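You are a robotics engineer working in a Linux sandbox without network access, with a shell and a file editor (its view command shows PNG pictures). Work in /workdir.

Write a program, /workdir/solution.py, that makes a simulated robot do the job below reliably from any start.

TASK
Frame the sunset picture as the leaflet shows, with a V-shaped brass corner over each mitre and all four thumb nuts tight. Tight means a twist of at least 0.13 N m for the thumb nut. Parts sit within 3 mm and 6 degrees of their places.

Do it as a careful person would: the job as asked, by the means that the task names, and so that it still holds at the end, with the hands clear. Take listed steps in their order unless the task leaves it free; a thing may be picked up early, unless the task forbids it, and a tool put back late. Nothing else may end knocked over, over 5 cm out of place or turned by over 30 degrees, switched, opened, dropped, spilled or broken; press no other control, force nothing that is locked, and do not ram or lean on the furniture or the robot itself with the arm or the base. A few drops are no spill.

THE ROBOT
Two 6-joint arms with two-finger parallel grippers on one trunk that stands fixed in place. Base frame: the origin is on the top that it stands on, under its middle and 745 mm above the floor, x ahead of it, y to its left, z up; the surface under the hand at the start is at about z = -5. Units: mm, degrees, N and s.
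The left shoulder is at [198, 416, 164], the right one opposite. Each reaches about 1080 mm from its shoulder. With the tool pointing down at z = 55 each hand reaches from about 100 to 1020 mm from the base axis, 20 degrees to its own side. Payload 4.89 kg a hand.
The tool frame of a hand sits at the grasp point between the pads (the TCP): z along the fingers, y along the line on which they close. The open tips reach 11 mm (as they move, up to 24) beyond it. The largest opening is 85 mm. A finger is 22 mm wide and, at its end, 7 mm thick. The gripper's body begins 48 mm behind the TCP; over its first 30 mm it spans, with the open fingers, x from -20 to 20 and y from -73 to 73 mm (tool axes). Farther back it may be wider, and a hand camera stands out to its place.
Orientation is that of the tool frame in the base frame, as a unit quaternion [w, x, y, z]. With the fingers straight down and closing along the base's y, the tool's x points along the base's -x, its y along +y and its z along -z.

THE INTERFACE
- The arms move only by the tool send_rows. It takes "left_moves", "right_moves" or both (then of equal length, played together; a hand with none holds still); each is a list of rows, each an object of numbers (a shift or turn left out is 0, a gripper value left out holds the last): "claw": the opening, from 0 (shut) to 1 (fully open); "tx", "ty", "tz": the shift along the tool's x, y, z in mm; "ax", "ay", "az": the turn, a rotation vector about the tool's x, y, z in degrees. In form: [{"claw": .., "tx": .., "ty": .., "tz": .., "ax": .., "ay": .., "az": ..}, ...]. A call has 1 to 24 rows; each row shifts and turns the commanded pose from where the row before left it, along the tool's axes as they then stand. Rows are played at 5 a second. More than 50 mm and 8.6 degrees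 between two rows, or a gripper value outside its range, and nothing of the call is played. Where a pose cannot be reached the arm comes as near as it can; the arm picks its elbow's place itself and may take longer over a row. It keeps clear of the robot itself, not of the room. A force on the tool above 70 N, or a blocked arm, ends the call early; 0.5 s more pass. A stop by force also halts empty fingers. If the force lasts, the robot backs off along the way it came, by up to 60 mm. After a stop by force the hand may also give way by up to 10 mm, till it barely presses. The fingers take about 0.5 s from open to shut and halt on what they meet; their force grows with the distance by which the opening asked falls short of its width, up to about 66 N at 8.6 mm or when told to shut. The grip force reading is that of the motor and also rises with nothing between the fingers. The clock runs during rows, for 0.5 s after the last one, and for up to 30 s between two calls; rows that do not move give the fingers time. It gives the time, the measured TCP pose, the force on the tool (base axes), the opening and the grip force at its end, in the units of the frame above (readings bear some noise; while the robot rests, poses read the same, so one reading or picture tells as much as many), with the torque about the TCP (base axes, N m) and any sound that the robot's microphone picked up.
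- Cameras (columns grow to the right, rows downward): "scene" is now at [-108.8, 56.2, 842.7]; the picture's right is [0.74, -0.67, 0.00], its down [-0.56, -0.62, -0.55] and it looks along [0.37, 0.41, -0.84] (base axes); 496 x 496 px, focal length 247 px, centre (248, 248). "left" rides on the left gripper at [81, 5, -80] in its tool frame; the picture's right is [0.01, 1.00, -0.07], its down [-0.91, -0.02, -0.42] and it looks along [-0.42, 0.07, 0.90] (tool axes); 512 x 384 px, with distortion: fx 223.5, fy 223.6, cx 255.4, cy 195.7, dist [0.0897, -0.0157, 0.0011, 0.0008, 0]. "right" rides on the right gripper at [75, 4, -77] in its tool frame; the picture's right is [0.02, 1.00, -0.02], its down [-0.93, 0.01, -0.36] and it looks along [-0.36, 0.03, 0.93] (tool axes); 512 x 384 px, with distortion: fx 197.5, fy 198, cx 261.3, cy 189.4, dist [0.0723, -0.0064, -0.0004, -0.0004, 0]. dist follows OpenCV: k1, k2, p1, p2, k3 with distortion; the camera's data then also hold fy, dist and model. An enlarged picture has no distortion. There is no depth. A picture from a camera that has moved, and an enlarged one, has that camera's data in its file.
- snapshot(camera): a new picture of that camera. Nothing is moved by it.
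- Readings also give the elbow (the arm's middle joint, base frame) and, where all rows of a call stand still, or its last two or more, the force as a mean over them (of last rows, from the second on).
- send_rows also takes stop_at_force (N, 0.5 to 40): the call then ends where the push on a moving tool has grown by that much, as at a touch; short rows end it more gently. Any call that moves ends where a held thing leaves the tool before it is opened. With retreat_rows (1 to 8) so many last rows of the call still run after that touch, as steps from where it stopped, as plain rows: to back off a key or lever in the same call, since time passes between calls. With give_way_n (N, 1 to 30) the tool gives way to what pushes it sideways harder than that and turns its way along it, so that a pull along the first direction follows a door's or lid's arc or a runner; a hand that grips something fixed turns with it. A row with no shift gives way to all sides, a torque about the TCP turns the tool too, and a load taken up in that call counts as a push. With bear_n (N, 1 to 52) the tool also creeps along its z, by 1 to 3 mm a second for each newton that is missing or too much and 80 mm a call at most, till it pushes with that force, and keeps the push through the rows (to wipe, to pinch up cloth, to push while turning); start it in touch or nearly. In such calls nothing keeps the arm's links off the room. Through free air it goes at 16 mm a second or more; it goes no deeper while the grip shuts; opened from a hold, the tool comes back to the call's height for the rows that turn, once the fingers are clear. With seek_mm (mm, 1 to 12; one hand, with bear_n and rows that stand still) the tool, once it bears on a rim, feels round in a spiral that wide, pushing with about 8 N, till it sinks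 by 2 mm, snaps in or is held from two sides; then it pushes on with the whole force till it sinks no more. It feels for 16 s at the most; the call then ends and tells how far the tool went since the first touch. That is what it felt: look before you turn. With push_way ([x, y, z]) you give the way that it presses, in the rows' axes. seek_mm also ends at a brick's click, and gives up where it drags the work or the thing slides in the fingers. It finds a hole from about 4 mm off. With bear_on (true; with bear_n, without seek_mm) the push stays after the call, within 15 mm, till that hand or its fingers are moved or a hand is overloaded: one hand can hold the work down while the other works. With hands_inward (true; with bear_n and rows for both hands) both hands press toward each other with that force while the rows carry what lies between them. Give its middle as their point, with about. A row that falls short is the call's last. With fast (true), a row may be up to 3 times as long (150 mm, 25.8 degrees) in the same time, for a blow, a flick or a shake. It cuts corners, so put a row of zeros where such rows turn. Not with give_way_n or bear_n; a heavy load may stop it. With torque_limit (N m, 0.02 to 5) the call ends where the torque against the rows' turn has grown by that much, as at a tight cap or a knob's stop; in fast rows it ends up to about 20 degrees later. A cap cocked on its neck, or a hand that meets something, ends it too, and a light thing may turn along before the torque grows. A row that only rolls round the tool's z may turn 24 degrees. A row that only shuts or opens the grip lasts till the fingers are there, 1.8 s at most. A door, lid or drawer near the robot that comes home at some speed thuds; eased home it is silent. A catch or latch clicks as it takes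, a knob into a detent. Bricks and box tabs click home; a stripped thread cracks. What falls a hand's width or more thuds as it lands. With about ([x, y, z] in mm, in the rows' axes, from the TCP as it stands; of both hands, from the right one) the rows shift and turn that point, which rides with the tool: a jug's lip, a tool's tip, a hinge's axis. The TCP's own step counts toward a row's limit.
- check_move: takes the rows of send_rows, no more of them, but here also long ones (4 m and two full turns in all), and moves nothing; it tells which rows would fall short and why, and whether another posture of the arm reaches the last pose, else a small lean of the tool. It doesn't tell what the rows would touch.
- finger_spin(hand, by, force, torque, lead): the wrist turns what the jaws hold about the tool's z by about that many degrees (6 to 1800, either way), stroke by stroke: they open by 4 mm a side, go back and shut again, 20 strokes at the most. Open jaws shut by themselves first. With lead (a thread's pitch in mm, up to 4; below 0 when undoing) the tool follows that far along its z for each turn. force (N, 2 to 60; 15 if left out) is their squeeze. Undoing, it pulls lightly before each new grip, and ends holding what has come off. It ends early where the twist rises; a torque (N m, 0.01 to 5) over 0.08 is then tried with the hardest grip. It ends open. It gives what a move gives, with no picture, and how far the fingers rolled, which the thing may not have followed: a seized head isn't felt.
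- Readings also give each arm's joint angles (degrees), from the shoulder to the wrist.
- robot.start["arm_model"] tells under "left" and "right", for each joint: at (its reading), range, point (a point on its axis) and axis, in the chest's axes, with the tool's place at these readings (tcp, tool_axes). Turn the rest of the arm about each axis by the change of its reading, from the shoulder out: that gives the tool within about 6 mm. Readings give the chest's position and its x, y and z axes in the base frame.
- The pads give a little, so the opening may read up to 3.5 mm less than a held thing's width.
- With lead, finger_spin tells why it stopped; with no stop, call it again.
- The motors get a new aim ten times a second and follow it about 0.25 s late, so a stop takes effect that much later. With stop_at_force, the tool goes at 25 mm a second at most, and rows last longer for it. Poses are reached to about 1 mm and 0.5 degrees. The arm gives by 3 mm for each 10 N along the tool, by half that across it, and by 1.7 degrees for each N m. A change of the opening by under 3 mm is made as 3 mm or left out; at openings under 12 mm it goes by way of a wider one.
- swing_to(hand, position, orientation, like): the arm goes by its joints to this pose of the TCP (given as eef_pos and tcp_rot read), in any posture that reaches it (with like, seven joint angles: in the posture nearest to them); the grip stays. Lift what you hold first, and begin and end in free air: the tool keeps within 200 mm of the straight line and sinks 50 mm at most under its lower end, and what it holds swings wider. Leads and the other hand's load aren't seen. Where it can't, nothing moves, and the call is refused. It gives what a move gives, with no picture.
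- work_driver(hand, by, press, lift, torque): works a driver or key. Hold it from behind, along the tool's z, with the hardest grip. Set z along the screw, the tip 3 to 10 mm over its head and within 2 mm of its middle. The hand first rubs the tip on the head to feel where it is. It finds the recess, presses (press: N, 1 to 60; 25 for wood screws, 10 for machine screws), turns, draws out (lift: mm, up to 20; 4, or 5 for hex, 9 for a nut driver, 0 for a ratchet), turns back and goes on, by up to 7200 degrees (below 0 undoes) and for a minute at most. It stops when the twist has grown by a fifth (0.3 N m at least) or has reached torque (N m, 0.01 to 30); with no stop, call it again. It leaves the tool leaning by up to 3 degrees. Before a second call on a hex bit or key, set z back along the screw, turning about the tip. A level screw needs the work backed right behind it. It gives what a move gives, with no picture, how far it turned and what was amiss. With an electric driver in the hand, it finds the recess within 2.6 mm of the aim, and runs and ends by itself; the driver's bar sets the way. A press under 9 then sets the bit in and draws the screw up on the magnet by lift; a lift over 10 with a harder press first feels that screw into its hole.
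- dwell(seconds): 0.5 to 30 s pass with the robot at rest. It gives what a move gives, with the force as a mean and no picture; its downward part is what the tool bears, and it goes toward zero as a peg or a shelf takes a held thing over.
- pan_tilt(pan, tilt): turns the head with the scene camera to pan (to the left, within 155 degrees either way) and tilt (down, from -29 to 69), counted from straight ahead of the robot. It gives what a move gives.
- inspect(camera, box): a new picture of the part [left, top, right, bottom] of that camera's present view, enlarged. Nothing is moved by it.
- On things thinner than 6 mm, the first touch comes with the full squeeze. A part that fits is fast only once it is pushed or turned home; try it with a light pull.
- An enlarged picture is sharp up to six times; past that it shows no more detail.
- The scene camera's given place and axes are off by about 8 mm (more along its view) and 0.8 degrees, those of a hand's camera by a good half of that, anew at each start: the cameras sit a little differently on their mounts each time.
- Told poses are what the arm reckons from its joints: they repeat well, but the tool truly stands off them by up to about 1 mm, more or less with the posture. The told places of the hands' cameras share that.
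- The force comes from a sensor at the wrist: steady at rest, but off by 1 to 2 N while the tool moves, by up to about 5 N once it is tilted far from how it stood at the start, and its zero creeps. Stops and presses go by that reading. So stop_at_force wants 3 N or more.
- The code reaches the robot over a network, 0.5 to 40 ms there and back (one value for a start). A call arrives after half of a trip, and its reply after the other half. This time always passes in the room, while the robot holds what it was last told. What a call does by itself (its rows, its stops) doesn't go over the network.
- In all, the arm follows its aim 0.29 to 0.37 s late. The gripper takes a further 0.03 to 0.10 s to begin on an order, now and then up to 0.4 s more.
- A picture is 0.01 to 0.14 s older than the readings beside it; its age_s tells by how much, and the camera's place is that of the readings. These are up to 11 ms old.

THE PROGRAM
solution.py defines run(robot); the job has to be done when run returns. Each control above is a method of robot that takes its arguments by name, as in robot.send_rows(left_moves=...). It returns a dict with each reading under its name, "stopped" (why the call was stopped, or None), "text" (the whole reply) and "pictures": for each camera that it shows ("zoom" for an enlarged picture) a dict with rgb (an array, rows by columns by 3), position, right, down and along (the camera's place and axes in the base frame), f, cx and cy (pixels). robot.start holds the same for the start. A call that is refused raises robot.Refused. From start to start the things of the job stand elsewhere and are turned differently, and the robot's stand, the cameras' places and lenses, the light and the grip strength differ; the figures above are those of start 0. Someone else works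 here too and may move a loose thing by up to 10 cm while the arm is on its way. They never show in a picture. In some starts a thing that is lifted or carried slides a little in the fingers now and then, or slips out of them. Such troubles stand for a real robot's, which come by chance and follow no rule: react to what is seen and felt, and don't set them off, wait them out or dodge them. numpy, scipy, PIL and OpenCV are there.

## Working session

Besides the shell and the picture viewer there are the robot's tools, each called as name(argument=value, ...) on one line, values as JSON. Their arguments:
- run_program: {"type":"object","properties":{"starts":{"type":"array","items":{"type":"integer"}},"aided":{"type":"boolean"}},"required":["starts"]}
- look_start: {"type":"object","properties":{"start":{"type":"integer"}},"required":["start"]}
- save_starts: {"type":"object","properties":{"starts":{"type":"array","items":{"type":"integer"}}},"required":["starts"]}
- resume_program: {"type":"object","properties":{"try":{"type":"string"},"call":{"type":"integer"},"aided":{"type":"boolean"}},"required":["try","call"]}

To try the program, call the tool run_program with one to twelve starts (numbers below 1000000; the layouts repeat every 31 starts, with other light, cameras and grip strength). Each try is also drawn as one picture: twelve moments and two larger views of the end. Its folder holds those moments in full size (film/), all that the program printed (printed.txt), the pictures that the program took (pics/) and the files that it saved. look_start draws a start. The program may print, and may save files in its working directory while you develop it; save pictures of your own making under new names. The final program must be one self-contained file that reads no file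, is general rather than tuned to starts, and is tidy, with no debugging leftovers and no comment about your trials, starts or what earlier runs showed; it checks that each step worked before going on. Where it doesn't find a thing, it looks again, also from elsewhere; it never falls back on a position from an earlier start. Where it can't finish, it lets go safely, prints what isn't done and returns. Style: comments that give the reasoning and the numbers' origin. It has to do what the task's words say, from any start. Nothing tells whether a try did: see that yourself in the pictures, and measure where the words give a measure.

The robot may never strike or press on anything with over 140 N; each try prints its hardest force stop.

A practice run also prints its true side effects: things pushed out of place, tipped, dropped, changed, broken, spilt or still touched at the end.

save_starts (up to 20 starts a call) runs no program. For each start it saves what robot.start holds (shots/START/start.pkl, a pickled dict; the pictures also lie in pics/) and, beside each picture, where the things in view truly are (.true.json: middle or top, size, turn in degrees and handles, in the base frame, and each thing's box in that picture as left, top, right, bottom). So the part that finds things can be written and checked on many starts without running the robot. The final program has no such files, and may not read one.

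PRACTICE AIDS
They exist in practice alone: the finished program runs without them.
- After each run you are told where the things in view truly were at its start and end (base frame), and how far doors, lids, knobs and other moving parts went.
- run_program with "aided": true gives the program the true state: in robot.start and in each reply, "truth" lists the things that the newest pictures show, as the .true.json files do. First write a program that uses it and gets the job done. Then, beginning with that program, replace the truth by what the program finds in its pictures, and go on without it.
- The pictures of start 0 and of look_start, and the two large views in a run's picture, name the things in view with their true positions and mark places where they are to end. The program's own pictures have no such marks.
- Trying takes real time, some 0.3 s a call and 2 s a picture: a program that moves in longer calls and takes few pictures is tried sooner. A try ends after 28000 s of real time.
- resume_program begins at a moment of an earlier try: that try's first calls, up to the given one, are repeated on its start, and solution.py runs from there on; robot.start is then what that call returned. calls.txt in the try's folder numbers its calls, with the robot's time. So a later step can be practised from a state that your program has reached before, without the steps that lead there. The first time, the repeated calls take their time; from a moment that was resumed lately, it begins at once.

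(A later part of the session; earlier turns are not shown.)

run_program(starts=[320,321,323,324,325,326,327,328,329,330], aided=true)

```text
start 320: the program ran to its end; ended at 1193 s after 759 calls; force stops 1, the hardest at 96 N; side effects: none; picture: runs/043_start320/film.png
truly, at the start (base frame, mm): frame back panel middle [284.0, 9.0, 23.0], turned -90.0 degrees; sunset picture middle [264.0, 431.0, 76.0], turned 2.0 degrees; black spacer middle [291.0, 292.0, 14.0], turned -93.0 degrees; cream window mount middle [466.0, 284.0, 13.0], turned -93.0 degrees; long frame rail middle [305.0, -145.0, 10.0], turned 10.0 degrees; short frame rail middle [39.0, -266.0, 10.0], turned -170.0 degrees; long frame rail middle [275.0, -314.0, 10.0], turned 7.0 degrees; short frame rail middle [291.0, -227.0, 10.0], turned 4.0 degrees; brass corner middle [307.0, -408.0, 13.0], turned 92.0 degrees; brass corner middle [378.0, -438.0, 13.0], turned 92.0 degrees; brass corner middle [450.0, -475.0, 13.0], turned -109.0 degrees; thumb nut middle [433.0, 95.0, 6.0], turned 12.0 degrees; thumb nut middle [436.0, -43.0, 6.0], turned -72.0 degrees; framing leaflet middle [591.0, -41.0, 129.0], turned -87.0 degrees; light switch rocker middle [673.0, 302.0, 453.0], turned to 7.0 degrees (shut -7.0, open 7.0); mount rest middle [386.0, 276.0, 6.0], turned -97.0 degrees
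truly, at the end (base frame, mm): frame back panel middle [284.0, 9.0, 23.0], turned -90.0 degrees; sunset picture middle [284.0, 9.0, 14.0], turned -90.0 degrees; cream window mount middle [284.0, 8.0, 21.0], turned -90.0 degrees; clear pane middle [283.0, 8.0, 24.0], turned 90.0 degrees; long frame rail middle [207.0, 8.0, 23.0], turned -90.0 degrees; short frame rail middle [284.0, 109.0, 23.0], turned -180.0 degrees; long frame rail middle [361.0, 9.0, 23.0], turned 90.0 degrees; short frame rail middle [284.0, -92.0, 23.0], turned 0.0 degrees; brass corner middle [340.0, 90.0, 35.0], turned -180.0 degrees; brass corner middle [310.0, -413.0, 13.0], turned 91.0 degrees; brass corner middle [226.0, 90.0, 35.0], turned -91.0 degrees; brass corner middle [341.0, -72.0, 35.0], turned -179.0 degrees; thumb nut middle [433.0, 95.0, 6.0], turned 12.0 degrees; thumb nut middle [436.0, -43.0, 6.0], turned -72.0 degrees; thumb nut middle [141.0, -8.0, 6.0], turned -18.0 degrees
truly, parts that move: light switch rocker turns from -7 (shut) to 7 (open) degrees: 7 at the start, 7 to 7 on the way, 7 at the end; door lever turns from 0 (shut) to 40 (open) degrees: -0 at the start, -0 to -0 on the way, -0 at the end
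[356] Trouble with a brass corner: the right arm: stopped in row 23 (right hand): the held thing left the tool; the commanded pose is now the measured one.
[428] Trouble with a brass corner: the corner has shifted in the fingers.
[503] Trouble with a brass corner: the corner is not where it seemed to be.
[540] Trouble with a brass corner: the fingers missed the corner.
[563] Trouble with a brass corner: the corner was not between the fingers.
[633] Trouble with a brass corner: the corner has moved.
[648] Trouble with a brass corner: the corner has moved.
[680] Trouble with a brass corner: the corner has shifted in the fingers.
[683] Trouble letting go: the left hand has met something.
[686] Trouble letting go: the left arm: stopped in row 7 (left hand): the force on the tool passed its limit at 96 N (the readings are from after the stop);
[712] Trouble with a brass corner: the left hand has met something.
[738] Trouble with a brass corner: the corner has moved.
[753] Trouble with a brass corner: the corner has moved.
[754] NOT DONE from step 15
end step 15 sim 1193 real 1539 cpu 139

start 321: the program ran to its end; ended at 1354 s after 893 calls; force stops 0; side effects: none; picture: runs/043_start321/film.png
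truly, at the start (base frame, mm): frame back panel middle [319.0, 588.0, 17.0], turned -14.0 degrees; sunset picture middle [410.0, 991.0, 73.0], turned -6.0 degrees; black spacer middle [389.0, 831.0, 1.0], turned -99.0 degrees; cream window mount middle [551.0, 841.0, 5.0], turned -96.0 degrees; clear pane middle [415.0, 1035.0, 73.0], turned -6.0 degrees; long frame rail middle [293.0, 426.0, 4.0], turned 8.0 degrees; short frame rail middle [309.0, 300.0, 4.0], turned -23.0 degrees; long frame rail middle [369.0, 347.0, 4.0], turned -16.0 degrees; short frame rail middle [69.0, 215.0, 4.0], turned 100.0 degrees; brass corner middle [285.0, 204.0, 7.0], turned 80.0 degrees; brass corner middle [365.0, 178.0, 7.0], turned -122.0 degrees; brass corner middle [449.0, 158.0, 7.0], turned -82.0 degrees; brass corner middle [535.0, 135.0, 7.0], turned -113.0 degrees; thumb nut middle [474.0, 511.0, -1.0], turned -100.0 degrees; thumb nut middle [508.0, 598.0, -1.0], turned 131.0 degrees; thumb nut middle [435.0, 235.0, -1.0], turned -160.0 degrees
truly, at the end (base frame, mm): frame back panel middle [327.0, 626.0, 17.0], turned -36.0 degrees; sunset picture middle [326.0, 626.0, 8.0], turned -36.0 degrees; cream window mount middle [327.0, 626.0, 16.0], turned 144.0 degrees; clear pane middle [327.0, 626.0, 19.0], turned 144.0 degrees; long frame rail middle [279.0, 560.0, 17.0], turned -36.0 degrees; short frame rail middle [412.0, 564.0, 17.0], turned 54.0 degrees; long frame rail middle [375.0, 691.0, 17.0], turned 144.0 degrees; short frame rail middle [241.0, 689.0, 17.0], turned -126.0 degrees; brass corner middle [360.0, 526.0, 30.0], turned 54.0 degrees; brass corner middle [294.0, 726.0, 30.0], turned -126.0 degrees; brass corner middle [431.0, 625.0, 30.0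], turned 144.0 degrees; brass corner middle [222.0, 627.0, 30.0], turned -35.0 degrees; thumb nut middle [456.0, 628.0, 38.0], turned 105.0 degrees; thumb nut middle [364.0, 502.0, 38.0], turned -25.0 degrees; thumb nut middle [290.0, 750.0, 38.0], turned 53.0 degrees; thumb nut middle [198.0, 624.0, 38.0], turned 18.0 degrees
[407] Trouble with a brass corner: the left arm: stopped in row 5 (left hand): the held thing left the tool; the commanded pose is now the measured one.
end step 19 sim 1354 real 2359 cpu 131

start 323: the program ran to its end; ended at 1292 s after 644 calls; force stops 0; side effects: none; picture: runs/043_start323/film.png
truly, at the start (base frame, mm): frame back panel middle [292.0, 380.0, 16.0], turned -93.0 degrees; sunset picture middle [312.0, 823.0, 72.0], turned -1.0 degrees; black spacer middle [312.0, 699.0, 6.0], turned -89.0 degrees; cream window mount middle [491.0, 662.0, 5.0], turned -105.0 degrees; clear pane middle [312.0, 867.0, 72.0], turned -1.0 degrees; long frame rail middle [330.0, 191.0, 3.0], turned 2.0 degrees; short frame rail middle [32.0, 218.0, 3.0], turned 81.0 degrees; long frame rail middle [353.0, 133.0, 3.0], turned 177.0 degrees; short frame rail middle [306.0, 90.0, 3.0], turned -6.0 degrees; brass corner middle [112.0, -9.0, 7.0], turned -94.0 degrees; brass corner middle [188.0, -10.0, 7.0], turned -93.0 degrees; brass corner middle [261.0, -9.0, 7.0], turned 66.0 degrees; brass corner middle [347.0, -10.0, 7.0], turned 63.0 degrees; thumb nut middle [423.0, 462.0, -1.0], turned 115.0 degrees; thumb nut middle [486.0, 333.0, -1.0], turned 174.0 degrees; thumb nut middle [434.0, 320.0, -1.0], turned 54.0 degrees
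truly, at the end (base frame, mm): frame back panel middle [285.0, 372.0, 16.0], turned -94.0 degrees; sunset picture middle [285.0, 372.0, 7.0], turned -95.0 degrees; black spacer middle [285.0, 373.0, 11.0], turned -94.0 degrees; cream window mount middle [494.0, 659.0, 5.0], turned -108.0 degrees; clear pane middle [312.0, 867.0, 72.0], turned -1.0 degrees; long frame rail middle [330.0, 191.0, 3.0], turned 2.0 degrees; short frame rail middle [32.0, 218.0, 3.0], turned 81.0 degrees; long frame rail middle [353.0, 133.0, 3.0], turned 177.0 degrees; short frame rail middle [306.0, 90.0, 3.0], turned -6.0 degrees; brass corner middle [112.0, -9.0, 7.0], turned -94.0 degrees; brass corner middle [188.0, -10.0, 7.0], turned -93.0 degrees; brass corner middle [261.0, -9.0, 7.0], turned 66.0 degrees; brass corner middle [347.0, -10.0, 7.0], turned 63.0 degrees; thumb nut middle [423.0, 462.0, -1.0], turned 115.0 degrees; thumb nut middle [486.0, 333.0, -1.0], turned 174.0 degrees; thumb nut middle [434.0, 320.0, -1.0], turned 54.0 degrees
[153] Trouble with the spacer: the spacer does not go down.
[189] Trouble with the spacer: the spacer does not go down.
[203] Trouble with the spacer: the spacer has moved.
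[213] Trouble with the spacer: the spacer has moved.
[223] Trouble with the spacer: the spacer has moved.
[233] Trouble with the spacer: the spacer has moved.
[243] Trouble with the spacer: the spacer has moved.
[284] Trouble with the spacer: the left arm: a pose is out of reach.
[323] Trouble with the window mount: the mount does not go down.
[363] Trouble with the window mount: the mount does not go down.
[402] Trouble with the window mount: the mount does not go down.
[439] Trouble with the window mount: the mount does not go down.
[477] Trouble with the window mount: the mount does not go down.
[515] Trouble with the window mount: the mount does not go down.
[555] Trouble with the window mount: the mount does not go down.
[595] Trouble with the window mount: the mount does not go down.
[633] Trouble with the window mount: the mount does not go down.
[640] NOT DONE from step 5
end step 5 sim 1292 real 1632 cpu 196

start 324: the program ran to its end; ended at 1331 s after 853 calls; force stops 0; side effects: none; picture: runs/043_start324/film.png
truly, at the start (base frame, mm): frame back panel middle [327.0, 63.0, 16.0], turned -91.0 degrees; sunset picture middle [283.0, 469.0, 75.0], turned 4.0 degrees; black spacer middle [312.0, 315.0, 4.0], turned -89.0 degrees; cream window mount middle [519.0, 335.0, 3.0], turned -74.0 degrees; long frame rail middle [211.0, -280.0, 2.0], turned 172.0 degrees; short frame rail middle [50.0, -198.0, 2.0], turned 99.0 degrees; long frame rail middle [402.0, -175.0, 2.0], turned -164.0 degrees; short frame rail middle [275.0, -102.0, 2.0], turned 175.0 degrees; brass corner middle [324.0, -414.0, 4.0], turned 121.0 degrees; brass corner middle [413.0, -388.0, 4.0], turned 96.0 degrees; brass corner middle [489.0, -372.0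, 4.0], turned 105.0 degrees; brass corner middle [575.0, -350.0, 4.0], turned -71.0 degrees; thumb nut middle [480.0, 14.0, -2.0], turned 59.0 degrees; thumb nut middle [471.0, 135.0, -2.0], turned -23.0 degrees; thumb nut middle [467.0, -83.0, -2.0], turned -70.0 degrees; framing leaflet middle [623.0, 6.0, 116.0], turned -86.0 degrees
truly, at the end (base frame, mm): frame back panel middle [326.0, 62.0, 16.0], turned -91.0 degrees; sunset picture middle [327.0, 62.0, 6.0], turned 89.0 degrees; cream window mount middle [326.0, 63.0, 15.0], turned -91.0 degrees; clear pane middle [327.0, 63.0, 18.0], turned -91.0 degrees; long frame rail middle [412.0, 61.0, 16.0], turned 89.0 degrees; short frame rail middle [329.0, 174.0, 16.0], turned 179.0 degrees; long frame rail middle [241.0, 64.0, 16.0], turned -91.0 degrees; short frame rail middle [324.0, -49.0, 16.0], turned -1.0 degrees; brass corner middle [392.0, 152.0, 30.0], turned 179.0 degrees; brass corner middle [261.0, -26.0, 30.0], turned -1.0 degrees; brass corner middle [264.0, 153.0, 30.0], turned -91.0 degrees; brass corner middle [388.0, -29.0, 30.0], turned 89.0 degrees; thumb nut middle [406.0, -48.0, 39.0], turned 158.0 degrees; thumb nut middle [242.0, -44.0, 39.0], turned -135.0 degrees; thumb nut middle [410.0, 169.0, 39.0], turned 100.0 degrees; thumb nut middle [247.0, 172.0, 39.0], turned 41.0 degrees
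end step 19 sim 1331 real 2071 cpu 78

start 325: the program ran to its end; ended at 1344 s after 833 calls; force stops 0; side effects: none; picture: runs/043_start325/film.png
truly, at the start (base frame, mm): frame back panel middle [317.0, 143.0, 13.0], turned -10.0 degrees; sunset picture middle [392.0, 504.0, 66.0], turned -6.0 degrees; black spacer middle [282.0, 388.0, 2.0], turned -96.0 degrees; cream window mount middle [460.0, 370.0, 3.0], turned -102.0 degrees; long frame rail middle [553.0, -280.0, 0.0], turned 7.0 degrees; short frame rail middle [225.0, -162.0, 0.0], turned -4.0 degrees; long frame rail middle [330.0, -205.0, 0.0], turned -171.0 degrees; short frame rail middle [202.0, -6.0, 0.0], turned 6.0 degrees; brass corner middle [282.0, -330.0, 3.0], turned -96.0 degrees; brass corner middle [364.0, -345.0, 3.0], turned -118.0 degrees; brass corner middle [451.0, -358.0, 3.0], turned -93.0 degrees; brass corner middle [533.0, -363.0, 3.0], turned 108.0 degrees; thumb nut middle [469.0, 215.0, -4.0], turned -119.0 degrees; thumb nut middle [474.0, 25.0, -4.0], turned -13.0 degrees; thumb nut middle [386.0, -55.0, -4.0], turned -34.0 degrees; thumb nut middle [486.0, -10.0, -4.0], turned 125.0 degrees
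truly, at the end (base frame, mm): frame back panel middle [318.0, 144.0, 13.0], turned -10.0 degrees; sunset picture middle [318.0, 144.0, 4.0], turned 170.0 degrees; cream window mount middle [317.0, 144.0, 12.0], turned -10.0 degrees; clear pane middle [318.0, 144.0, 14.0], turned -10.0 degrees; long frame rail middle [304.0, 69.0, 13.0], turned -10.0 degrees; short frame rail middle [415.0, 127.0, 13.0], turned 80.0 degrees; long frame rail middle [331.0, 219.0, 13.0], turned 170.0 degrees; short frame rail middle [220.0, 161.0, 13.0], turned -100.0 degrees; brass corner middle [228.0, 102.0, 25.0], turned -10.0 degrees; brass corner middle [406.0, 186.0, 25.0], turned 171.0 degrees; brass corner middle [387.0, 75.0, 25.0], turned 80.0 degrees; brass corner middle [249.0, 214.0, 25.0], turned -100.0 degrees; thumb nut middle [400.0, 56.0, 33.0], turned 84.0 degrees; thumb nut middle [235.0, 233.0, 33.0], turned 177.0 degrees; thumb nut middle [210.0, 89.0, 33.0], turned 153.0 degrees; thumb nut middle [425.0, 200.0, 33.0], turned -33.0 degrees
truly, parts that move: light switch rocker turns from -7 (shut) to 7 (open) degrees: 7 at the start, 7 to 7 on the way, 7 at the end
end step 19 sim 1344 real 2102 cpu 83

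start 326: the program ran to its end; ended at 1285 s after 842 calls; force stops 0; side effects: none; picture: runs/043_start326/film.png
truly, at the start (base frame, mm): frame back panel middle [355.0, 6.0, 21.0], turned -92.0 degrees; sunset picture middle [382.0, 426.0, 75.0], turned -6.0 degrees; black spacer middle [421.0, 250.0, 12.0], turned -88.0 degrees; cream window mount middle [583.0, 288.0, 11.0], turned -87.0 degrees; clear pane middle [387.0, 467.0, 75.0], turned -6.0 degrees; long frame rail middle [330.0, -149.0, 9.0], turned 4.0 degrees; short frame rail middle [356.0, -304.0, 9.0], turned -7.0 degrees; long frame rail middle [201.0, -214.0, 9.0], turned -13.0 degrees; short frame rail middle [227.0, -357.0, 9.0], turned -13.0 degrees; brass corner middle [301.0, -438.0, 12.0], turned 80.0 degrees; brass corner middle [370.0, -436.0, 12.0], turned -85.0 degrees; brass corner middle [449.0, -436.0, 12.0], turned -71.0 degrees; thumb nut middle [487.0, -29.0, 5.0], turned -138.0 degrees; light switch rocker middle [770.0, 242.0, 451.0], turned to 7.0 degrees (shut -7.0, open 7.0); framing leaflet middle [634.0, -112.0, 135.0], turned -97.0 degrees; corner rest middle [339.0, -439.0, 4.0], turned -87.0 degrees
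truly, at the end (base frame, mm): frame back panel middle [359.0, 3.0, 21.0], turned -92.0 degrees; sunset picture middle [360.0, 3.0, 13.0], turned 87.0 degrees; cream window mount middle [359.0, 3.0, 20.0], turned -93.0 degrees; clear pane middle [359.0, 3.0, 23.0], turned 87.0 degrees; long frame rail middle [283.0, 6.0, 21.0], turned -93.0 degrees; short frame rail middle [355.0, -96.0, 21.0], turned -3.0 degrees; long frame rail middle [436.0, -1.0, 21.0], turned 88.0 degrees; short frame rail middle [364.0, 103.0, 21.0], turned 178.0 degrees; brass corner middle [412.0, -80.0, 34.0], turned 88.0 degrees; brass corner middle [420.0, 81.0, 34.0], turned 178.0 degrees; brass corner middle [306.0, 86.0, 34.0], turned -93.0 degrees; brass corner middle [299.0, -75.0, 34.0], turned -3.0 degrees; thumb nut middle [437.0, 97.0, 42.0], turned 12.0 degrees; thumb nut middle [428.0, -97.0, 42.0], turned 3.0 degrees; thumb nut middle [282.0, -90.0, 42.0], turned 130.0 degrees; thumb nut middle [290.0, 103.0, 42.0], turned -29.0 degrees
truly, parts that move: light switch rocker turns from -7 (shut) to 7 (open) degrees: 7 at the start, 7 to 7 on the way, 7 at the end
end step 19 sim 1284 real 2014 cpu 82

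start 327: the program ran to its end; ended at 1278 s after 832 calls; force stops 0; side effects: none; picture: runs/043_start327/film.png
truly, at the start (base frame, mm): frame back panel middle [313.0, 172.0, 16.0], turned 177.0 degrees; sunset picture middle [291.0, 562.0, 70.0], turned -180.0 degrees; black spacer middle [225.0, 409.0, 5.0], turned -82.0 degrees; cream window mount middle [403.0, 405.0, 7.0], turned -88.0 degrees; clear pane middle [291.0, 605.0, 70.0], turned -180.0 degrees; long frame rail middle [237.0, -35.0, 4.0], turned 7.0 degrees; short frame rail middle [174.0, -164.0, 4.0], turned 13.0 degrees; long frame rail middle [310.0, -91.0, 4.0], turned 11.0 degrees; short frame rail middle [289.0, -202.0, 4.0], turned 5.0 degrees; brass corner middle [126.0, -273.0, 7.0], turned -76.0 degrees; brass corner middle [204.0, -270.0, 7.0], turned -90.0 degrees; brass corner middle [286.0, -267.0, 7.0], turned -81.0 degrees; brass corner middle [362.0, -267.0, 7.0], turned -81.0 degrees; thumb nut middle [370.0, -15.0, 0.0], turned 164.0 degrees; thumb nut middle [448.0, 51.0, 0.0], turned 3.0 degrees; thumb nut middle [431.0, 12.0, 0.0], turned 79.0 degrees
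truly, at the end (base frame, mm): frame back panel middle [314.0, 175.0, 16.0], turned 174.0 degrees; sunset picture middle [314.0, 175.0, 8.0], turned 174.0 degrees; cream window mount middle [314.0, 175.0, 15.0], turned -6.0 degrees; clear pane middle [314.0, 175.0, 18.0], turned -6.0 degrees; long frame rail middle [306.0, 99.0, 17.0], turned -6.0 degrees; short frame rail middle [214.0, 185.0, 17.0], turned -96.0 degrees; long frame rail middle [322.0, 251.0, 17.0], turned 174.0 degrees; short frame rail middle [413.0, 164.0, 17.0], turned 84.0 degrees; brass corner middle [240.0, 240.0, 29.0], turned -96.0 degrees; brass corner middle [388.0, 110.0, 29.0], turned 84.0 degrees; brass corner middle [228.0, 126.0, 29.0], turned -6.0 degrees; brass corner middle [400.0, 223.0, 29.0], turned 174.0 degrees; thumb nut middle [403.0, 91.0, 37.0], turned -65.0 degrees; thumb nut middle [210.0, 112.0, 37.0], turned 135.0 degrees; thumb nut middle [225.0, 258.0, 37.0], turned -165.0 degrees
truly, parts that move: light switch rocker turns from -7 (shut) to 7 (open) degrees: 7 at the start, 7 to 7 on the way, 7 at the end
end step 19 sim 1278 real 2067 cpu 84

start 328: the program ran to its end; ended at 1265 s after 838 calls; force stops 0; side effects: none; picture: runs/043_start328/film.png
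truly, at the start (base frame, mm): frame back panel middle [309.0, 67.0, 25.0], turned -90.0 degrees; sunset picture middle [354.0, 475.0, 86.0], turned 178.0 degrees; black spacer middle [297.0, 340.0, 15.0], turned -89.0 degrees; cream window mount middle [488.0, 318.0, 14.0], turned -95.0 degrees; long frame rail middle [346.0, -119.0, 11.0], turned 3.0 degrees; short frame rail middle [323.0, -184.0, 11.0], turned 178.0 degrees; long frame rail middle [311.0, -232.0, 11.0], turned 179.0 degrees; short frame rail middle [321.0, -304.0, 11.0], turned 1.0 degrees; brass corner middle [301.0, -381.0, 13.0], turned 101.0 degrees; brass corner middle [379.0, -382.0, 13.0], turned 124.0 degrees; brass corner middle [465.0, -393.0, 13.0], turned -93.0 degrees; thumb nut middle [458.0, 83.0, 7.0], turned 132.0 degrees; thumb nut middle [490.0, 161.0, 7.0], turned -12.0 degrees; thumb nut middle [499.0, 24.0, 7.0], turned 150.0 degrees; framing leaflet middle [624.0, -111.0, 135.0], turned -95.0 degrees; corner rest middle [343.0, -389.0, 5.0], turned -92.0 degrees
truly, at the end (base frame, mm): frame back panel middle [307.0, 66.0, 25.0], turned -90.0 degrees; sunset picture middle [306.0, 66.0, 15.0], turned -90.0 degrees; cream window mount middle [307.0, 66.0, 24.0], turned -90.0 degrees; clear pane middle [307.0, 66.0, 27.0], turned -90.0 degrees; long frame rail middle [394.0, 66.0, 26.0], turned 90.0 degrees; short frame rail middle [307.0, -48.0, 26.0], turned 0.0 degrees; long frame rail middle [220.0, 66.0, 26.0], turned -90.0 degrees; short frame rail middle [307.0, 180.0, 26.0], turned 180.0 degrees; brass corner middle [373.0, 158.0, 39.0], turned 180.0 degrees; brass corner middle [242.0, 159.0, 39.0], turned -90.0 degrees; brass corner middle [242.0, -26.0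, 39.0], turned 0.0 degrees; brass corner middle [372.0, -27.0, 39.0], turned 90.0 degrees; thumb nut middle [391.0, 177.0, 49.0], turned 80.0 degrees; thumb nut middle [223.0, -45.0, 49.0], turned -27.0 degrees; thumb nut middle [223.0, 177.0, 49.0], turned 144.0 degrees; thumb nut middle [391.0, -45.0, 49.0], turned 109.0 degrees
end step 19 sim 1265 real 2091 cpu 85

start 329: the program ran to its end; ended at 876 s after 393 calls; force stops 0; side effects: none; picture: runs/043_start329/film.png
truly, at the start (base frame, mm): frame back panel middle [300.0, 128.0, 19.0], turned -75.0 degrees; black spacer middle [240.0, 402.0, 3.0], turned -83.0 degrees; cream window mount middle [410.0, 401.0, 7.0], turned -82.0 degrees; clear pane middle [268.0, 535.0, 78.0], turned 7.0 degrees; long frame rail middle [347.0, -43.0, 6.0], turned 19.0 degrees; short frame rail middle [328.0, -118.0, 6.0], turned -161.0 degrees; long frame rail middle [347.0, -174.0, 6.0], turned -169.0 degrees; short frame rail middle [119.0, -8.0, 6.0], turned 94.0 degrees; brass corner middle [247.0, -317.0, 8.0], turned -82.0 degrees; brass corner middle [333.0, -303.0, 8.0], turned 111.0 degrees; brass corner middle [417.0, -285.0, 8.0], turned 134.0 degrees; brass corner middle [494.0, -277.0, 8.0], turned 118.0 degrees; thumb nut middle [437.0, 107.0, 1.0], turned 44.0 degrees; thumb nut middle [557.0, -230.0, 1.0], turned -61.0 degrees; thumb nut middle [480.0, 96.0, 1.0], turned 76.0 degrees; framing leaflet middle [633.0, 84.0, 126.0], turned -85.0 degrees
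truly, at the end (base frame, mm): frame back panel middle [300.0, 127.0, 19.0], turned -76.0 degrees; sunset picture middle [300.0, 127.0, 10.0], turned -76.0 degrees; black spacer middle [240.0, 402.0, 3.0], turned -82.0 degrees; cream window mount middle [410.0, 401.0, 7.0], turned -82.0 degrees; clear pane middle [268.0, 535.0, 78.0], turned 7.0 degrees; long frame rail middle [347.0, -43.0, 6.0], turned 19.0 degrees; short frame rail middle [328.0, -118.0, 6.0], turned -161.0 degrees; long frame rail middle [347.0, -174.0, 6.0], turned -169.0 degrees; short frame rail middle [119.0, -8.0, 6.0], turned 94.0 degrees; thumb nut middle [437.0, 107.0, 1.0], turned 44.0 degrees; thumb nut middle [480.0, 96.0, 1.0], turned 76.0 degrees
truly, parts that move: light switch rocker turns from -7 (shut) to 7 (open) degrees: 7 at the start, 7 to 7 on the way, 7 at the end
[125] Trouble with the spacer: the spacer is not where it seemed to be.
[189] Trouble with the spacer: the spacer does not go down.
[201] Trouble with the spacer: the spacer is not where it seemed to be.
[233] Trouble with the spacer: the spacer is not where it seemed to be.
[271] Trouble with the spacer: the spacer is not where it seemed to be.
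[297] Trouble with the spacer: the spacer is not where it seemed to be.
[328] Trouble with the spacer: the spacer is not where it seemed to be.
[356] Trouble with the spacer: the spacer is not where it seemed to be.
[388] Trouble with the spacer: the spacer is not where it seemed to be.
[389] NOT DONE from step 4
end step 4 sim 876 real 1146 cpu 339

start 330: the program ran to its end; ended at 1315 s after 834 calls; force stops 0; side effects: none; picture: runs/043_start330/film.png
truly, at the start (base frame, mm): frame back panel middle [332.0, 183.0, 19.0], turned 168.0 degrees; sunset picture middle [385.0, 623.0, 75.0], turned -4.0 degrees; black spacer middle [257.0, 471.0, 9.0], turned -101.0 degrees; cream window mount middle [416.0, 440.0, 8.0], turned -101.0 degrees; clear pane middle [382.0, 579.0, 75.0], turned -4.0 degrees; long frame rail middle [228.0, 33.0, 6.0], turned -30.0 degrees; short frame rail middle [309.0, -68.0, 6.0], turned -9.0 degrees; long frame rail middle [298.0, -172.0, 6.0], turned -4.0 degrees; short frame rail middle [265.0, -119.0, 6.0], turned 3.0 degrees; brass corner middle [131.0, -216.0, 9.0], turned 81.0 degrees; brass corner middle [213.0, -217.0, 9.0], turned 72.0 degrees; brass corner middle [292.0, -229.0, 9.0], turned 88.0 degrees; brass corner middle [378.0, -235.0, 9.0], turned 102.0 degrees; thumb nut middle [498.0, 246.0, 1.0], turned -34.0 degrees; thumb nut middle [427.0, 14.0, 1.0], turned 91.0 degrees; thumb nut middle [515.0, 107.0, 1.0], turned 96.0 degrees
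truly, at the end (base frame, mm): frame back panel middle [333.0, 183.0, 19.0], turned 168.0 degrees; sunset picture middle [333.0, 183.0, 10.0], turned 167.0 degrees; cream window mount middle [332.0, 183.0, 18.0], turned 168.0 degrees; clear pane middle [333.0, 184.0, 20.0], turned -12.0 degrees; long frame rail middle [316.0, 104.0, 19.0], turned -12.0 degrees; short frame rail middle [436.0, 161.0, 19.0], turned 78.0 degrees; long frame rail middle [350.0, 262.0, 19.0], turned 168.0 degrees; short frame rail middle [229.0, 206.0, 19.0], turned -102.0 degrees; brass corner middle [237.0, 142.0, 32.0], turned -12.0 degrees; brass corner middle [403.0, 106.0, 32.0], turned 78.0 degrees; brass corner middle [262.0, 260.0, 32.0], turned -102.0 degrees; brass corner middle [429.0, 225.0, 32.0], turned 168.0 degrees; thumb nut middle [249.0, 281.0, 40.0], turned 141.0 degrees; thumb nut middle [449.0, 238.0, 40.0], turned -46.0 degrees; thumb nut middle [216.0, 129.0, 40.0], turned -86.0 degrees; thumb nut middle [416.0, 86.0, 40.0], turned 96.0 degrees
end step 19 sim 1315 real 2025 cpu 80
```

```bash
cd /workdir; python3 dev/ev.py 043 | cut -c1-200; cat src/i_flat.py
```

```text
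043_start320 layout 10 good 9 off ['corner 343/1/0', 'corner 33/91/180', 'nut 85/12/0', 'nut 98/18/0'] troubles 13 sim 1192.6
043_start321 layout 11 good 15 off [] troubles 1 sim 1353.8
043_start323 layout 13 good 2 off ['mount 355/14/0', 'pane 500/118/90', 'long rail 176/84/0', 'short rail 254/85/0'] troubles 17 sim 1291.9
043_start324 layout 14 good 15 off [] troubles 0 sim 1330.9
043_start325 layout 15 good 15 off [] troubles 0 sim 1344.0
043_start326 layout 16 good 15 off [] troubles 0 sim 1284.5
043_start327 layout 17 good 15 off [] troubles 0 sim 1277.6
043_start328 layout 18 good 15 off [] troubles 0 sim 1264.9
043_start329 layout 19 good 1 off ['spacer 282/6/5', 'mount 295/6/0', 'long rail 190/85/0', 'short rail 146/175/0'] troubles 9 sim 875.6
043_start330 layout 20 good 15 off [] troubles 0 sim 1314.8

# ---------------------------------------------------------------------------------------------------------------------
# The parts that lie flat: they are taken from above and lowered straight onto their seats

CLEARLY = 0.77  # of the edges of a part that lies as it should, at least this share fits; of a fallen one, less
HOVER = 55.0  # a carried part's underside over the panel, clear of the studs
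UNDER = 5.0  # the tips reach this far under spacer and mount, for a safe hold; these drop the last bit between the pins
ENGAGED = 6.2  # a nut's height over its seat when its thread meets the stud's; on top of the stud it is 9.5


def grip_width(part):
    return {**BAR, 'corner': 2 * LEG_HALF, 'nut': 2 * NUT_RADIUS}.get(part.kind, RAIL_OUT + RAIL_IN) * part.scale


def grips_of(part, lean):
    """The tool's poses on a part, each with a cost. Near a base or the leaflet the tool has to lean; it does so about
    the line on which the fingers close, and by 30 degrees at most toward the camera, which would get too low."""
    s, kind, width = part.scale, part.kind, grip_width(part)
    if kind in BAR:  # across a side, best the middle of a long one
        low, (a, b) = -UNDER, np.array(SHEET) * s - width / 2
        places = [(turn('z', yaw) @ shift(x, b), abs(x) / 20) for yaw in (0, 180) for x in (0, -30, 30)]
        places += [(turn('z', yaw) @ shift(y=a), 3) for yaw in (90, 270)]
    elif kind in RAIL_HALF:  # by its lip, so that the inner finger stays over the pane
        low = (RAIL_HEIGHT - RAIL_LIP) * s + 1.5
        places = [(shift(x, (RAIL_OUT - RAIL_IN) / 2 * s), abs(x) / 5) for x in (0, -20, 20)]
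    elif kind == 'corner':  # across a leg
        low, out = -0.3, LEG_HALF * s + 17 + abs(lean) / 10
        places = [(lying(-out, 0, 0, 180), 0), (lying(0, -out, 0, 270), 0)]
    else:
        low, places = 3.5, [(turn('z', yaw), 0) for yaw in range(0, 180, 45)]
    grips = []
    for (place, cost), yaw, angle in itertools.product(places, (0, 180), {lean, -lean} - {-45}):
        sin, cos = np.sin(np.radians(angle)), np.cos(np.radians(angle))  # the 22 mm wide tips then hold with a corner
        tips = shift(-11 * cos * angle / 45, 0, low + 11 * abs(sin)) @ turn('y', angle)
        hidden = 3 * (kind == 'corner' and yaw == 180)  # the knee then lies behind the fingers, for the camera
        hidden += max(0, -angle) / 8 * (kind != 'nut')  # and a low camera sees little of part and panel
        grips.append((place @ turn('z', yaw) @ tips @ shift(z=tip_reach(width)) @ DOWN, cost + hidden + lean / 3))
    return grips


def hand_room(cell, part, tool, opening, floor):
    """How near the fingers (22 mm wide, 7 mm thick at the end, then spreading) and the camera get to other parts. The
    floor on which the part lies does not count: the tips stop on that."""
    profile = [(0, 0), (7, 0), (9, 10), (12, 22), (16, 36), (28, 48), (38, 62), (63 - opening / 2, 81)]
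    fingers = [(x, side * (opening / 2 + out), tip_reach(opening) - up)
               for x in (-11, -4, 4, 11) for side in (-1, 1) for out, up in profile]
    points = apply(tool, np.r_[fingers, box_corners((60, -34, -124), (108, 39, -76))])
    points[:, 2] = np.maximum(points[:, 2], floor + 4)
    return min(other.distance(points).min() for other in [cell.panel, *cell.parts] if other is not part)


def is_covered(cell, arm, part, tool):
    """Whether the frame stands between the hand's camera and a part."""
    ray = np.linspace(part.centre, (tool @ arm.mount)[:3, 3], 30)
    return any(other.distance(ray).min() < 5 for other in cell.seated(*RAIL_HALF))


def plan_flat(cell, part):
    """The arm, grip and seat for a part, chosen so that the others of its kind can also get to a seat; or None.

    Room beyond 12 mm earns nothing, so a plain grip by the arm that is at work wins wherever it will do."""
    seats = cell.free_seats(part.kind)
    parts = [part, *(other for other in cell.loose(part.kind) if other is not part)][:len(seats)]
    best = {}
    for lean in (0, 15, 30, 45):
        for arm in cell.arms:
            putting = {}  # a round nut gives the same few tool poses again and again

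            def put_ease(seat):
                tool = cell.panel.pose @ seat @ grip
                key = (tool.round(1) + 0).tobytes()
                if key not in putting:
                    putting[key] = cell.ease(arm, [tool, shift(z=45) @ tool], apply(inverse(grip), part.hull()))
                return putting[key]

            for grip, cost in grips_of(part, lean):
                cost += 2 * (arm is not cell.working)
                for i, each in enumerate(parts):
                    tool = each.pose @ grip
                    take = min(cell.ease(arm, [tool, shift(z=70) @ tool]),
                               4 * hand_room(cell, each, tool, grip_width(each) + 10, each.pose[2, 3]))
                    blind = 3 * is_covered(cell, arm, each, shift(z=16) @ tool)
                    for j, turns in enumerate(seats if take > 0 else []):
                        seat = max(turns, key=put_ease)
                        ease = min(take, put_ease(seat))
                        mark = min(4 * ease - 9, ease, 12) + 0.01 * (take + put_ease(seat)) - cost - blind
                        if ease > 0 and mark > best.get((i, j), [-99])[0]:
                            best[i, j] = mark, arm, grip, seat
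        orders = [order for order in itertools.permutations(range(len(seats)), len(parts)) if (0, order[0]) in best]
        marks = {order: [best.get(pair, [-50])[0] for pair in enumerate(order)] for order in orders}
        order = max(orders, key=lambda order: sum(marks[order]), default=None)
        if order and min(marks[order]) > 12 - (lean + 15) / 3:  # more lean could not do better
            break
    if not order:
        return None
    log('plan', part.kind, best[0, order[0]][1].name, 'lean', round(tilt_of(best[0, order[0]][2])), np.array(marks[order]))
    return best[0, order[0]][1:]


def shows_bore(picture, nut):
    """Whether a nut is upside down: the rim of its 6 mm bore is a step from light to dark, while a dome's middle gleams."""
    middles = ground_grid(nut.pose @ shift(z=NUT_HEIGHT * nut.scale), *[np.arange(-3, 3.1, 0.5)] * 2).reshape(-1, 1, 3)
    inner, outer = (sample(picture, np.log(picture.rgb.sum(2) + 30), middles + circle(0, 0, 0, radius, count=24).points)[0]
                    for radius in (2.4 * nut.scale, 4 * nut.scale))
    log('bore', np.percentile(outer - inner, 35, axis=1).max())
    return np.percentile(outer - inner, 35, axis=1).max() > 0.1


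def measure_part(cell, arm, part, pictures, spread, reaches):
    """Refines a lying part's pose from pictures, the last one just taken. Returns the share of its edges that fit."""
    if part.kind in ('corner', 'nut'):
        pictures = [cell.enlarge(arm, pictures[-1], part.bodies(), 10)]
    if part.kind == 'nut' and 'nut' in cell.astray and spread > 2 and shows_bore(pictures[0], part):
        return 0
    if part.kind == 'nut':  # the gleams and shades on its dome are stronger than its edge, so only the material counts
        pictures[0].rgb = np.dstack([100 * brassiness(tones_of(cell, pictures[0]))] * 3)
    tip = spread if part.kind in BAR and len(pictures) > 1 else 1e-3  # these lie on bars, and may have tipped off one
    height = spread / 4 if part.kind == 'corner' else tip  # their rest is 11 to 13 mm high
    pose, share = fit_pose(pictures, part.outline, part.pose,
                           (spread, spread, height, tip, tip, 1e-3 if part.kind == 'nut' else spread), reaches)
    log('measure', part.kind, six_of(inverse(part.pose) @ pose), share)
    part.pose = pose
    return share


def look_closely(cell, arm, part):
    """Finds a part anew from straight above; someone may have moved it since it was last seen. Returns the share of its
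    edges that fit."""
    two = part.kind in BAR or part.kind in cell.astray  # two views tell the height
    for _ in range(3):
        pictures = []
        for aside in (-45, 45) if two else (0,):
            pictures += cell.view(arm, part.centre + aside * part.pose[:3, int(part.kind in RAIL_HALF)], 240)
        others = [other.centre for other in cell.loose(part.kind) if other is not part]
        found = [(mark / np.hypot(80, np.linalg.norm(seen.centre - part.centre)), seen)
                 for mark, seen in detect(cell, pictures, part.kind, part.centre)
                 if not any(np.linalg.norm((seen.centre - other)[:2]) < 12 for other in others)]
        if not found:
            break
        seen = best_first(found)[0][1]
        if np.linalg.norm((seen.centre - part.centre)[:2]) < 20:
            part.pose = seen.pose
            share = measure_part(cell, arm, seen, pictures, 4, (8, 5, 3, 1.5) if part.kind in BAR else (4, 2.5, 1.5))
            if share > (0.5 if part.kind in BAR or not two else CLEARLY):
                part.pose = seen.pose
            return share
        cell.mistaken += [(part.kind, part.pose[:2, 3])] * (part.kind not in cell.astray)
        part.pose = seen.pose
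    raise cell.forget(part, 'is not where it seemed to be')


def take_flat(cell, arm, part, grip):
    """Takes a part, keeping an eye on it till the fingers are just above it."""
    width = grip_width(part)
    above, opening = {'corner': (25, 85), 'nut': (35, 50)}.get(part.kind, (50, width + 30))

    def watch(part, least):
        if not is_covered(cell, arm, part, arm.pose) and measure_part(cell, arm, part, [cell.look(arm)], 2, (3, 1.5, 1)) < least:
            raise Trouble(f'the {part.kind} has moved')

    cell.travel(arm, shift(z=above) @ part.pose @ grip, opening)
    watch(part, 0.5)
    tool, under = part.pose @ grip, UNDER * (part.kind in BAR)
    arm.line(shift(z=16 + under) @ tool, opening=width + 10)
    watch(copy.copy(part), 0.35)  # the fingers now hide too much of it for a measurement
    if arm.lower(tool, step=4):
        if arm.pose[2, 3] > tool[2, 3] + under + 2.5:
            raise Trouble(f'the fingers met something beside the {part.kind}')
        arm.line(shift(z=0.3) @ arm.aim)
    grip = grip @ shift(*(inverse(tool) @ arm.pose)[:3, 3] * [1, 0, 1])  # the fingers centre the part
    take_up(cell, arm, part, width, part.pose)
    arm.hold = grip
    if part.kind in BAR:  # if it has tipped, the way has to allow for its lowest corner
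        measure_hold(arm, part, [from_tool(arm, cell.look(arm))])


def from_tool(arm, picture):
    """The picture with its camera placed in the tool's frame, in which a held part stands still."""
    picture, back = copy.copy(picture), inverse(arm.pose)
    picture.pose, picture.hidden = back @ picture.pose, [apply(back, body) for body in picture.hidden]
    return picture


def centre_on_stud(cell, arm, picture, seat):
    """Rails and corners have play, so the aim is taken at the stud itself: a flat top 3 mm wide, with a 1 mm chamfer."""
    tip = pose = cell.panel.pose @ shift(*seat[:2, 3], STUD[2] * cell.scale)
    close = cell.enlarge(arm, picture, tip[:3, 3], 8)
    rings = (circle(0, 0, 0, 1.5, count=24) + circle(0, 0, -1, 2.5, count=40)).scaled(cell.scale)
    for steps in (np.arange(-3.5, 3.6, 0.25), np.arange(-0.3, 0.31, 0.1)):
        support, pose = best_supported([close], rings, [pose @ shift(x, y) for x in steps for y in steps])
    log('stud', (pose - tip)[:2, 3], support)
    DEBUG.append(('stud', close.call, tip, pose))
    if support > 0.3:
        cell.set_panel(shift(*(pose - tip)[:2, 3]) @ cell.panel.pose)


def measure_hold(arm, part, pictures):
    """Finds how a part lies in the fingers. The pads fix it across them, but thin card may droop; and if the edges don't
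    fit, it has slid down or swung between them."""
    fingers, droop = shift(z=tip_reach(arm.opening) - 3), 1.0 if part.kind in BAR else 0.1
    outline = {'nut': part.outline, 'corner': Outline(*part.outline.columns()[:3])}.get(part.kind, part.outline.solid())
    turns = (1e-3,) * 3 if part.kind == 'nut' else (droop, 0.15, 0.15)
    pose, share = fit_pose(pictures, outline, inverse(arm.hold), (0.5, 0.3, 0.2, *turns), (2.5, 1.5, 1), fingers)
    if share < 0.9 and part.kind != 'nut':
        guesses = [fingers @ turn('y', a) @ turn('x', b * droop) @ inverse(arm.hold @ fingers)
                   for a in range(-10, 11, 5) for b in (-8, 0, 8)]
        fits = [fit_pose(pictures[-1:], outline, guess, (1, 0.3, 2, 4 * droop, 3, 0.2), (5, 3, 2, 1.5, 1), fingers)
                for guess in guesses]
        pose, share = max([(pose, share)] + [(slid, fit - 0.07) for slid, fit in fits], key=lambda pair: pair[1])
    log('in hand', six_of(inverse(fingers) @ pose @ arm.hold @ fingers), share)
    if share < 0.55:
        raise Trouble(f'the {part.kind} has shifted in the fingers')
    arm.hold = inverse(pose)


def aim_flat(cell, arm, part, seat):
    """Carries a part over its seat, measuring the panel and the part in the fingers on the way."""
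    hover, small, held = shift(z=HOVER * cell.scale - seat[2, 3]) @ seat @ arm.hold, part.kind in ('corner', 'nut'), []
    camera = (hover @ arm.mount)[:3, 3]
    sight = (camera - hover[:3, 2] * (camera[2] - STUD[2] * cell.scale) / hover[2, 2])[:2]

    def look_at(place):
        stops = [cell.panel.pose @ shift(*share * (place - sight)) @ hover for share in (1, 0.7, 0.4, 0)]
        cell.travel(arm, next((stop for stop in stops if cell.ease(arm, [stop], arm.load) > 8), stops[-1]))
        part.pose = arm.pose @ inverse(arm.hold)
        picture = cell.look(arm)
        held.append(from_tool(arm, cell.enlarge(arm, picture, part.bodies(), 8) if small else picture))
        picture.hidden += part.bodies()
        return picture

    # The hand first stops where its camera looks at the middle of the panel, and so sees edges all round.
    for least in (0.72, 0.55):
        pictures = [look_at(np.clip(sight, (-65, -40), (65, 40))), look_at(seat[:2, 3] if small else sight)]
        if measure_panel(cell, pictures, cell.panel.pose, (3, 2, 1.5), least):
            break
        find_panel_again(cell, arm)
    else:
        raise Trouble('the back panel cannot be measured')
    if small:
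        centre_on_stud(cell, arm, pictures[1], seat)
    cell.travel(arm, cell.panel.pose @ hover)
    measure_hold(arm, part, held[-2:])


def set_in(cell, arm, part, seat):
    """Lowers a part onto its pins or its stud, and lets go once it is down. Returns how much too high it seemed then."""
    s, place = cell.scale, cell.panel.pose @ seat
    goal = shift(z=ENGAGED * s * (part.kind == 'nut')) @ place @ arm.hold
    if part.kind in RAIL_HALF:
        # A rail goes down 7 mm outside its place and then in between its neighbours, before the pins reach its holes.
        out = 7 * place[:3, 1]
        arm.line(shift(*out + [0, 0, (STUD[2] + 3) * s]) @ goal)
        if not arm.lower(shift(*out + [0, 0, 16.5 * s]) @ goal):
            arm.play([shift(*share * out + [0, 0, 16.5 * s]) @ goal for share in (0.7, 0.4, 0.2, 0, 0)])
    else:
        arm.settle(shift(z=(STUD[2] + 3) * s - seat[2, 3]) @ place @ arm.hold)
    arm.lower(shift(z=-2) @ goal, step=2.5)
    log('short', arm.pose[2, 3] - goal[2, 3], arm.force)
    force, home = 4 if part.kind in (*BAR, 'nut') else 9, goal[2, 3] + UNDER * (part.kind in BAR)
    if arm.pose[2, 3] > home + 0.8:  # heights are known to about 1 mm
        ease_home(arm, home + 1.8, force)
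    # On top of its stud a nut is 3 mm too high; on their pins a corner is 5 mm and the others 13 or more. Less than that
    # comes of a slide in the fingers.
    high = arm.pose[2, 3] - home
    if high > {'nut': 1.8, 'corner': 3.8}.get(part.kind, 6):
        raise Trouble(f'the {part.kind} does not go down')
    arm.held = None
    arm.grip(grip_width(part) + 24)  # a part may cling to a pad: at this width the pins strip it off
    note_seated(cell, part, seat)
    arm.rise(35)
    return high


def is_on_seat(cell, arm, part):
    """Sees from above whether a rail or a corner is on its seat. A glare may hide it, so it gets a second look."""
    for point in (cell.panel.pose[:3, 3], part.centre):
        pictures = cell.view(arm, point, 230)
        if not measure_panel(cell, pictures, cell.panel.pose, (6, 3, 1.5)):
            pictures = find_panel_again(cell, arm)
        pose, share = fit_pose(pictures, part.outline.solid(), part.pose, (1, 1, 1e-3, 1e-3, 1e-3, 1), (3, 2), tolerance=1.2)
        log('seat', part.kind, six_of(inverse(part.pose) @ pose)[[0, 1, 5]], share)
        if share > 0.45:
            return True
    return False


def choose_flat(cell, kind):
    """A loose part of this kind, measured and lying as it should, and the plan for it."""
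    if cell.attempt > 1:
        cell.astray.add(kind)
    stray = kind in cell.astray - BAR.keys()
    if stray:  # it may have pushed the frame, whose own parts must not be taken for it
        find_panel_again(cell, cell.working)
    if not cell.loose(kind):
        take_stock(cell, survey(cell))
    if not cell.loose(kind):
        raise Trouble(f'no {kind} is in sight')
    part = cell.loose(kind)[0]
    for looks in range(8):
        plan = plan_flat(cell, part)
        cell.change_to(plan[0] if plan else min(cell.arms, key=lambda arm: abs(np.linalg.norm(part.centre - arm.chain.base) - 450)))
        share = look_closely(cell, cell.working, part)
        if share < 0.5 and not stray:
            raise cell.forget(part, 'is not where it seemed to be')
        doubted = stray and (share < CLEARLY or cell.attempt % 4 == 3 and not looks)  # or it keeps failing as it lies
        if not doubted or set_right(cell, part):
            plan = plan_flat(cell, part)
            if plan:
                return part, plan
            fetch(cell, part)
    raise cell.forget(part, 'cannot be brought to lie as it should')


def put_flat(cell, kind):
    part, (arm, grip, seat) = choose_flat(cell, kind)
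    cell.change_to(arm)
    take_flat(cell, arm, part, grip)
    aim_flat(cell, arm, part, seat)
    high = set_in(cell, arm, part, seat)
    if kind in (*RAIL_HALF, 'corner'):
        top = shift(-PIN_GAP / 2 * part.scale, 0, BRASS * part.scale) if kind == 'corner' else shift(0, 8, RAIL_HEIGHT * part.scale)
        if not is_on_seat(cell, arm, part) or high > 1.8 and feel(cell, part.pose @ top) > 2:
            cell.parts.insert(0, cell.parts.pop())
            part.seat = None
            cell.astray.add(kind)
            raise Trouble(f'the {kind} is not down on its seat')
    cell.astray.discard(kind)
    cell.spot = None


def put_card(cell, kind):
    """Spacer or mount. The side that was held went down by feel; the far one could still hang on a pin."""
    if not cell.seated(kind):
        put_flat(cell, kind)
    part = cell.seated(kind)[0]
    a, b = (np.array(SHEET) - BAR[kind] / 2) * cell.scale
    hand = apply(inverse(part.pose), cell.working.pose[:3, 3])[:2]
    check_sheet(cell, part, sorted([(0, b), (0, -b), (a, 0), (-a, 0)], key=lambda place: hand @ place)[:2])
```

```bash
cd /workdir && grep -v "seen" runs/043_start323/log.txt | sed -n '1,75p' | cut -c1-160
```

```text
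[0 0s] STEP 0 finding the kit
[9 11s] leaflet 0.58 [530.3 285.   -5.   -2.    0. ]
[29 37s] leaflet [528.8 293.6  -5.   -1.    0. ] 214.9 0.71
[56 83s] calibration left 9 [ 2.27 -3.02 -1.79 -0.2  -0.08  0.17 -2.25  3.11 -3.06 -0.21  0.99  0.01] 0.97
[56 83s] Done: finding the kit.
[56 83s] STEP 1 measuring the right camera
[87 182s] calibration right 8 [-1.79 -0.73  4.75 -0.   -0.22 -0.19 -0.2   0.85 -0.38  0.55  0.99 -0.02] 0.95
[87 182s] Done: measuring the right camera.
[87 182s] STEP 2 the picture
[97 205s] picture [311.3 823.9  72.2  -1.4  90. ] 0.69
[97 205s] printed 22.97 wood -0.42
[97 205s] plans [(15, 1, 0, 1), (15, -1, 0, 1), (10, -1, 15, 1)]
[100 212s] grip picture 2.7 2.97
[104 218s] panel [ 0.33 -0.31 -0.01] 0.98
[105 218s] peaks [60.] [45.45] 4.11 45.45
[109 226s] foot short 0.42
[116 242s] touch 0.05 0
[119 249s] touch -0.57 15
[120 251s] Done: the picture.
[120 251s] STEP 3 finding the pane
[123 256s] rack [311.3 845.   -7.9  -0.7   0. ] 0.33
[123 256s] Done: finding the pane.
[123 256s] STEP 4 the spacer
[123 256s] plan spacer left lean 0 [12.55]
[129 261s] measure spacer [ 2.28 -0.73 -1.09  3.15  4.51  0.89] 0.67
[129 261s] plan spacer left lean 0 [12.55]
[132 265s] measure spacer [ 0.36 -0.2   0.    0.    0.   -0.09] 0.62
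[135 268s] measure spacer [ 0.15 -0.25  0.    0.   -0.    0.06] 0.7
[137 271s] grip spacer 11.7 11.87
[140 274s] in hand [-0.65  0.13 -2.79  0.24 -4.04 -0.03] 0.61
[146 282s] panel [-0.1   0.32 -0.14] 0.92
[147 284s] in hand [-0.07 -0.26 -0.05 -0.39  0.02  0.2 ] 0.68
[149 288s] short 17.74 [0.1 0.  0.5]
[150 292s] wiggle 0.4 11.84 [-0.6  0.3  3.8]
[151 296s] wiggle 1.2 11.74 [-0.2  0.7  3.6]
[152 300s] wiggle 2.2 10.34 [-1.7 -1.2  2.7]
[153 303s] wiggle 3.2 8.74 [-0.4 -1.1  2.5]
[153 303s] Trouble with the spacer: the spacer does not go down.
[159 315s] plan spacer left lean 0 [12.55]
[165 324s] measure spacer [ 1.31  0.31 -0.32 -0.13  1.23  0.46] 0.74
[165 324s] plan spacer left lean 0 [12.55]
[168 331s] measure spacer [ 0.2  -0.31  0.    0.    0.   -0.13] 0.64
[171 333s] measure spacer [ 0.15 -0.19  0.    0.   -0.    0.15] 0.68
[173 336s] grip spacer 12.0 11.87
[176 339s] in hand [-1.35 -0.08  0.01 -0.52  0.06  0.18] 0.65
[182 347s] panel [ 1.53  0.26 -0.55] 0.81
[183 349s] in hand [-2.55 -0.38 -0.01  2.09 -3.04  0.04] 0.73
[185 354s] short 16.49 [-0.3 -0.1  0.4]
[186 358s] wiggle 0.4 10.29 [-0.4  0.4  3.7]
[187 361s] wiggle 1.2 9.99 [-0.6  1.3  4.2]
[188 365s] wiggle 2.2 8.59 [-2.4 -0.4  2.5]
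[189 369s] wiggle 3.2 6.79 [ 0.4 -1.1  1.7]
[189 369s] Trouble with the spacer: the spacer does not go down.
[194 380s] plan spacer left lean 0 [12.55]
[200 386s] measure spacer [ 5.51  0.31 -1.93  0.3   5.93  0.52] 0.53
[200 386s] plan spacer left lean 0 [12.55]
[203 400s] measure spacer [ 1.33 -1.62  0.    0.   -0.   -0.04] 0.34
[203 400s] Trouble with the spacer: the spacer has moved.
[204 401s] plan spacer left lean 0 [12.55]
[210 406s] measure spacer [ 4.8   1.62  1.48 -3.52  4.29  1.53] 0.63
[210 406s] plan spacer left lean 0 [12.55]
[213 418s] measure spacer [ 2.08 -2.14 -0.    0.    0.    0.24] 0.38
[213 418s] Trouble with the spacer: the spacer has moved.
[214 419s] plan spacer left lean 0 [12.55]
[220 426s] measure spacer [ 3.6  -0.52 -0.54  1.45  3.72  0.99] 0.56
[220 426s] plan spacer left lean 0 [12.55]
[223 441s] measure spacer [ 1.67 -1.88  0.   -0.   -0.    0.12] 0.35
[223 441s] Trouble with the spacer: the spacer has moved.
[224 442s] plan spacer left lean 0 [12.55]
[230 448s] measure spacer [ 4.09  0.7   0.29 -2.37  4.25  1.47] 0.65
[230 448s] plan spacer left lean 0 [12.55]
[233 462s] measure spacer [-1.28 -1.99 -0.    0.    0.    0.42] 0.35
[233 462s] Trouble with the spacer: the spacer has moved.
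[234 463s] plan spacer left lean 0 [12.55]
[240 468s] measure spacer [ 7.31 -1.63 -2.73  4.6   1.41  0.1 ] 0.67
```

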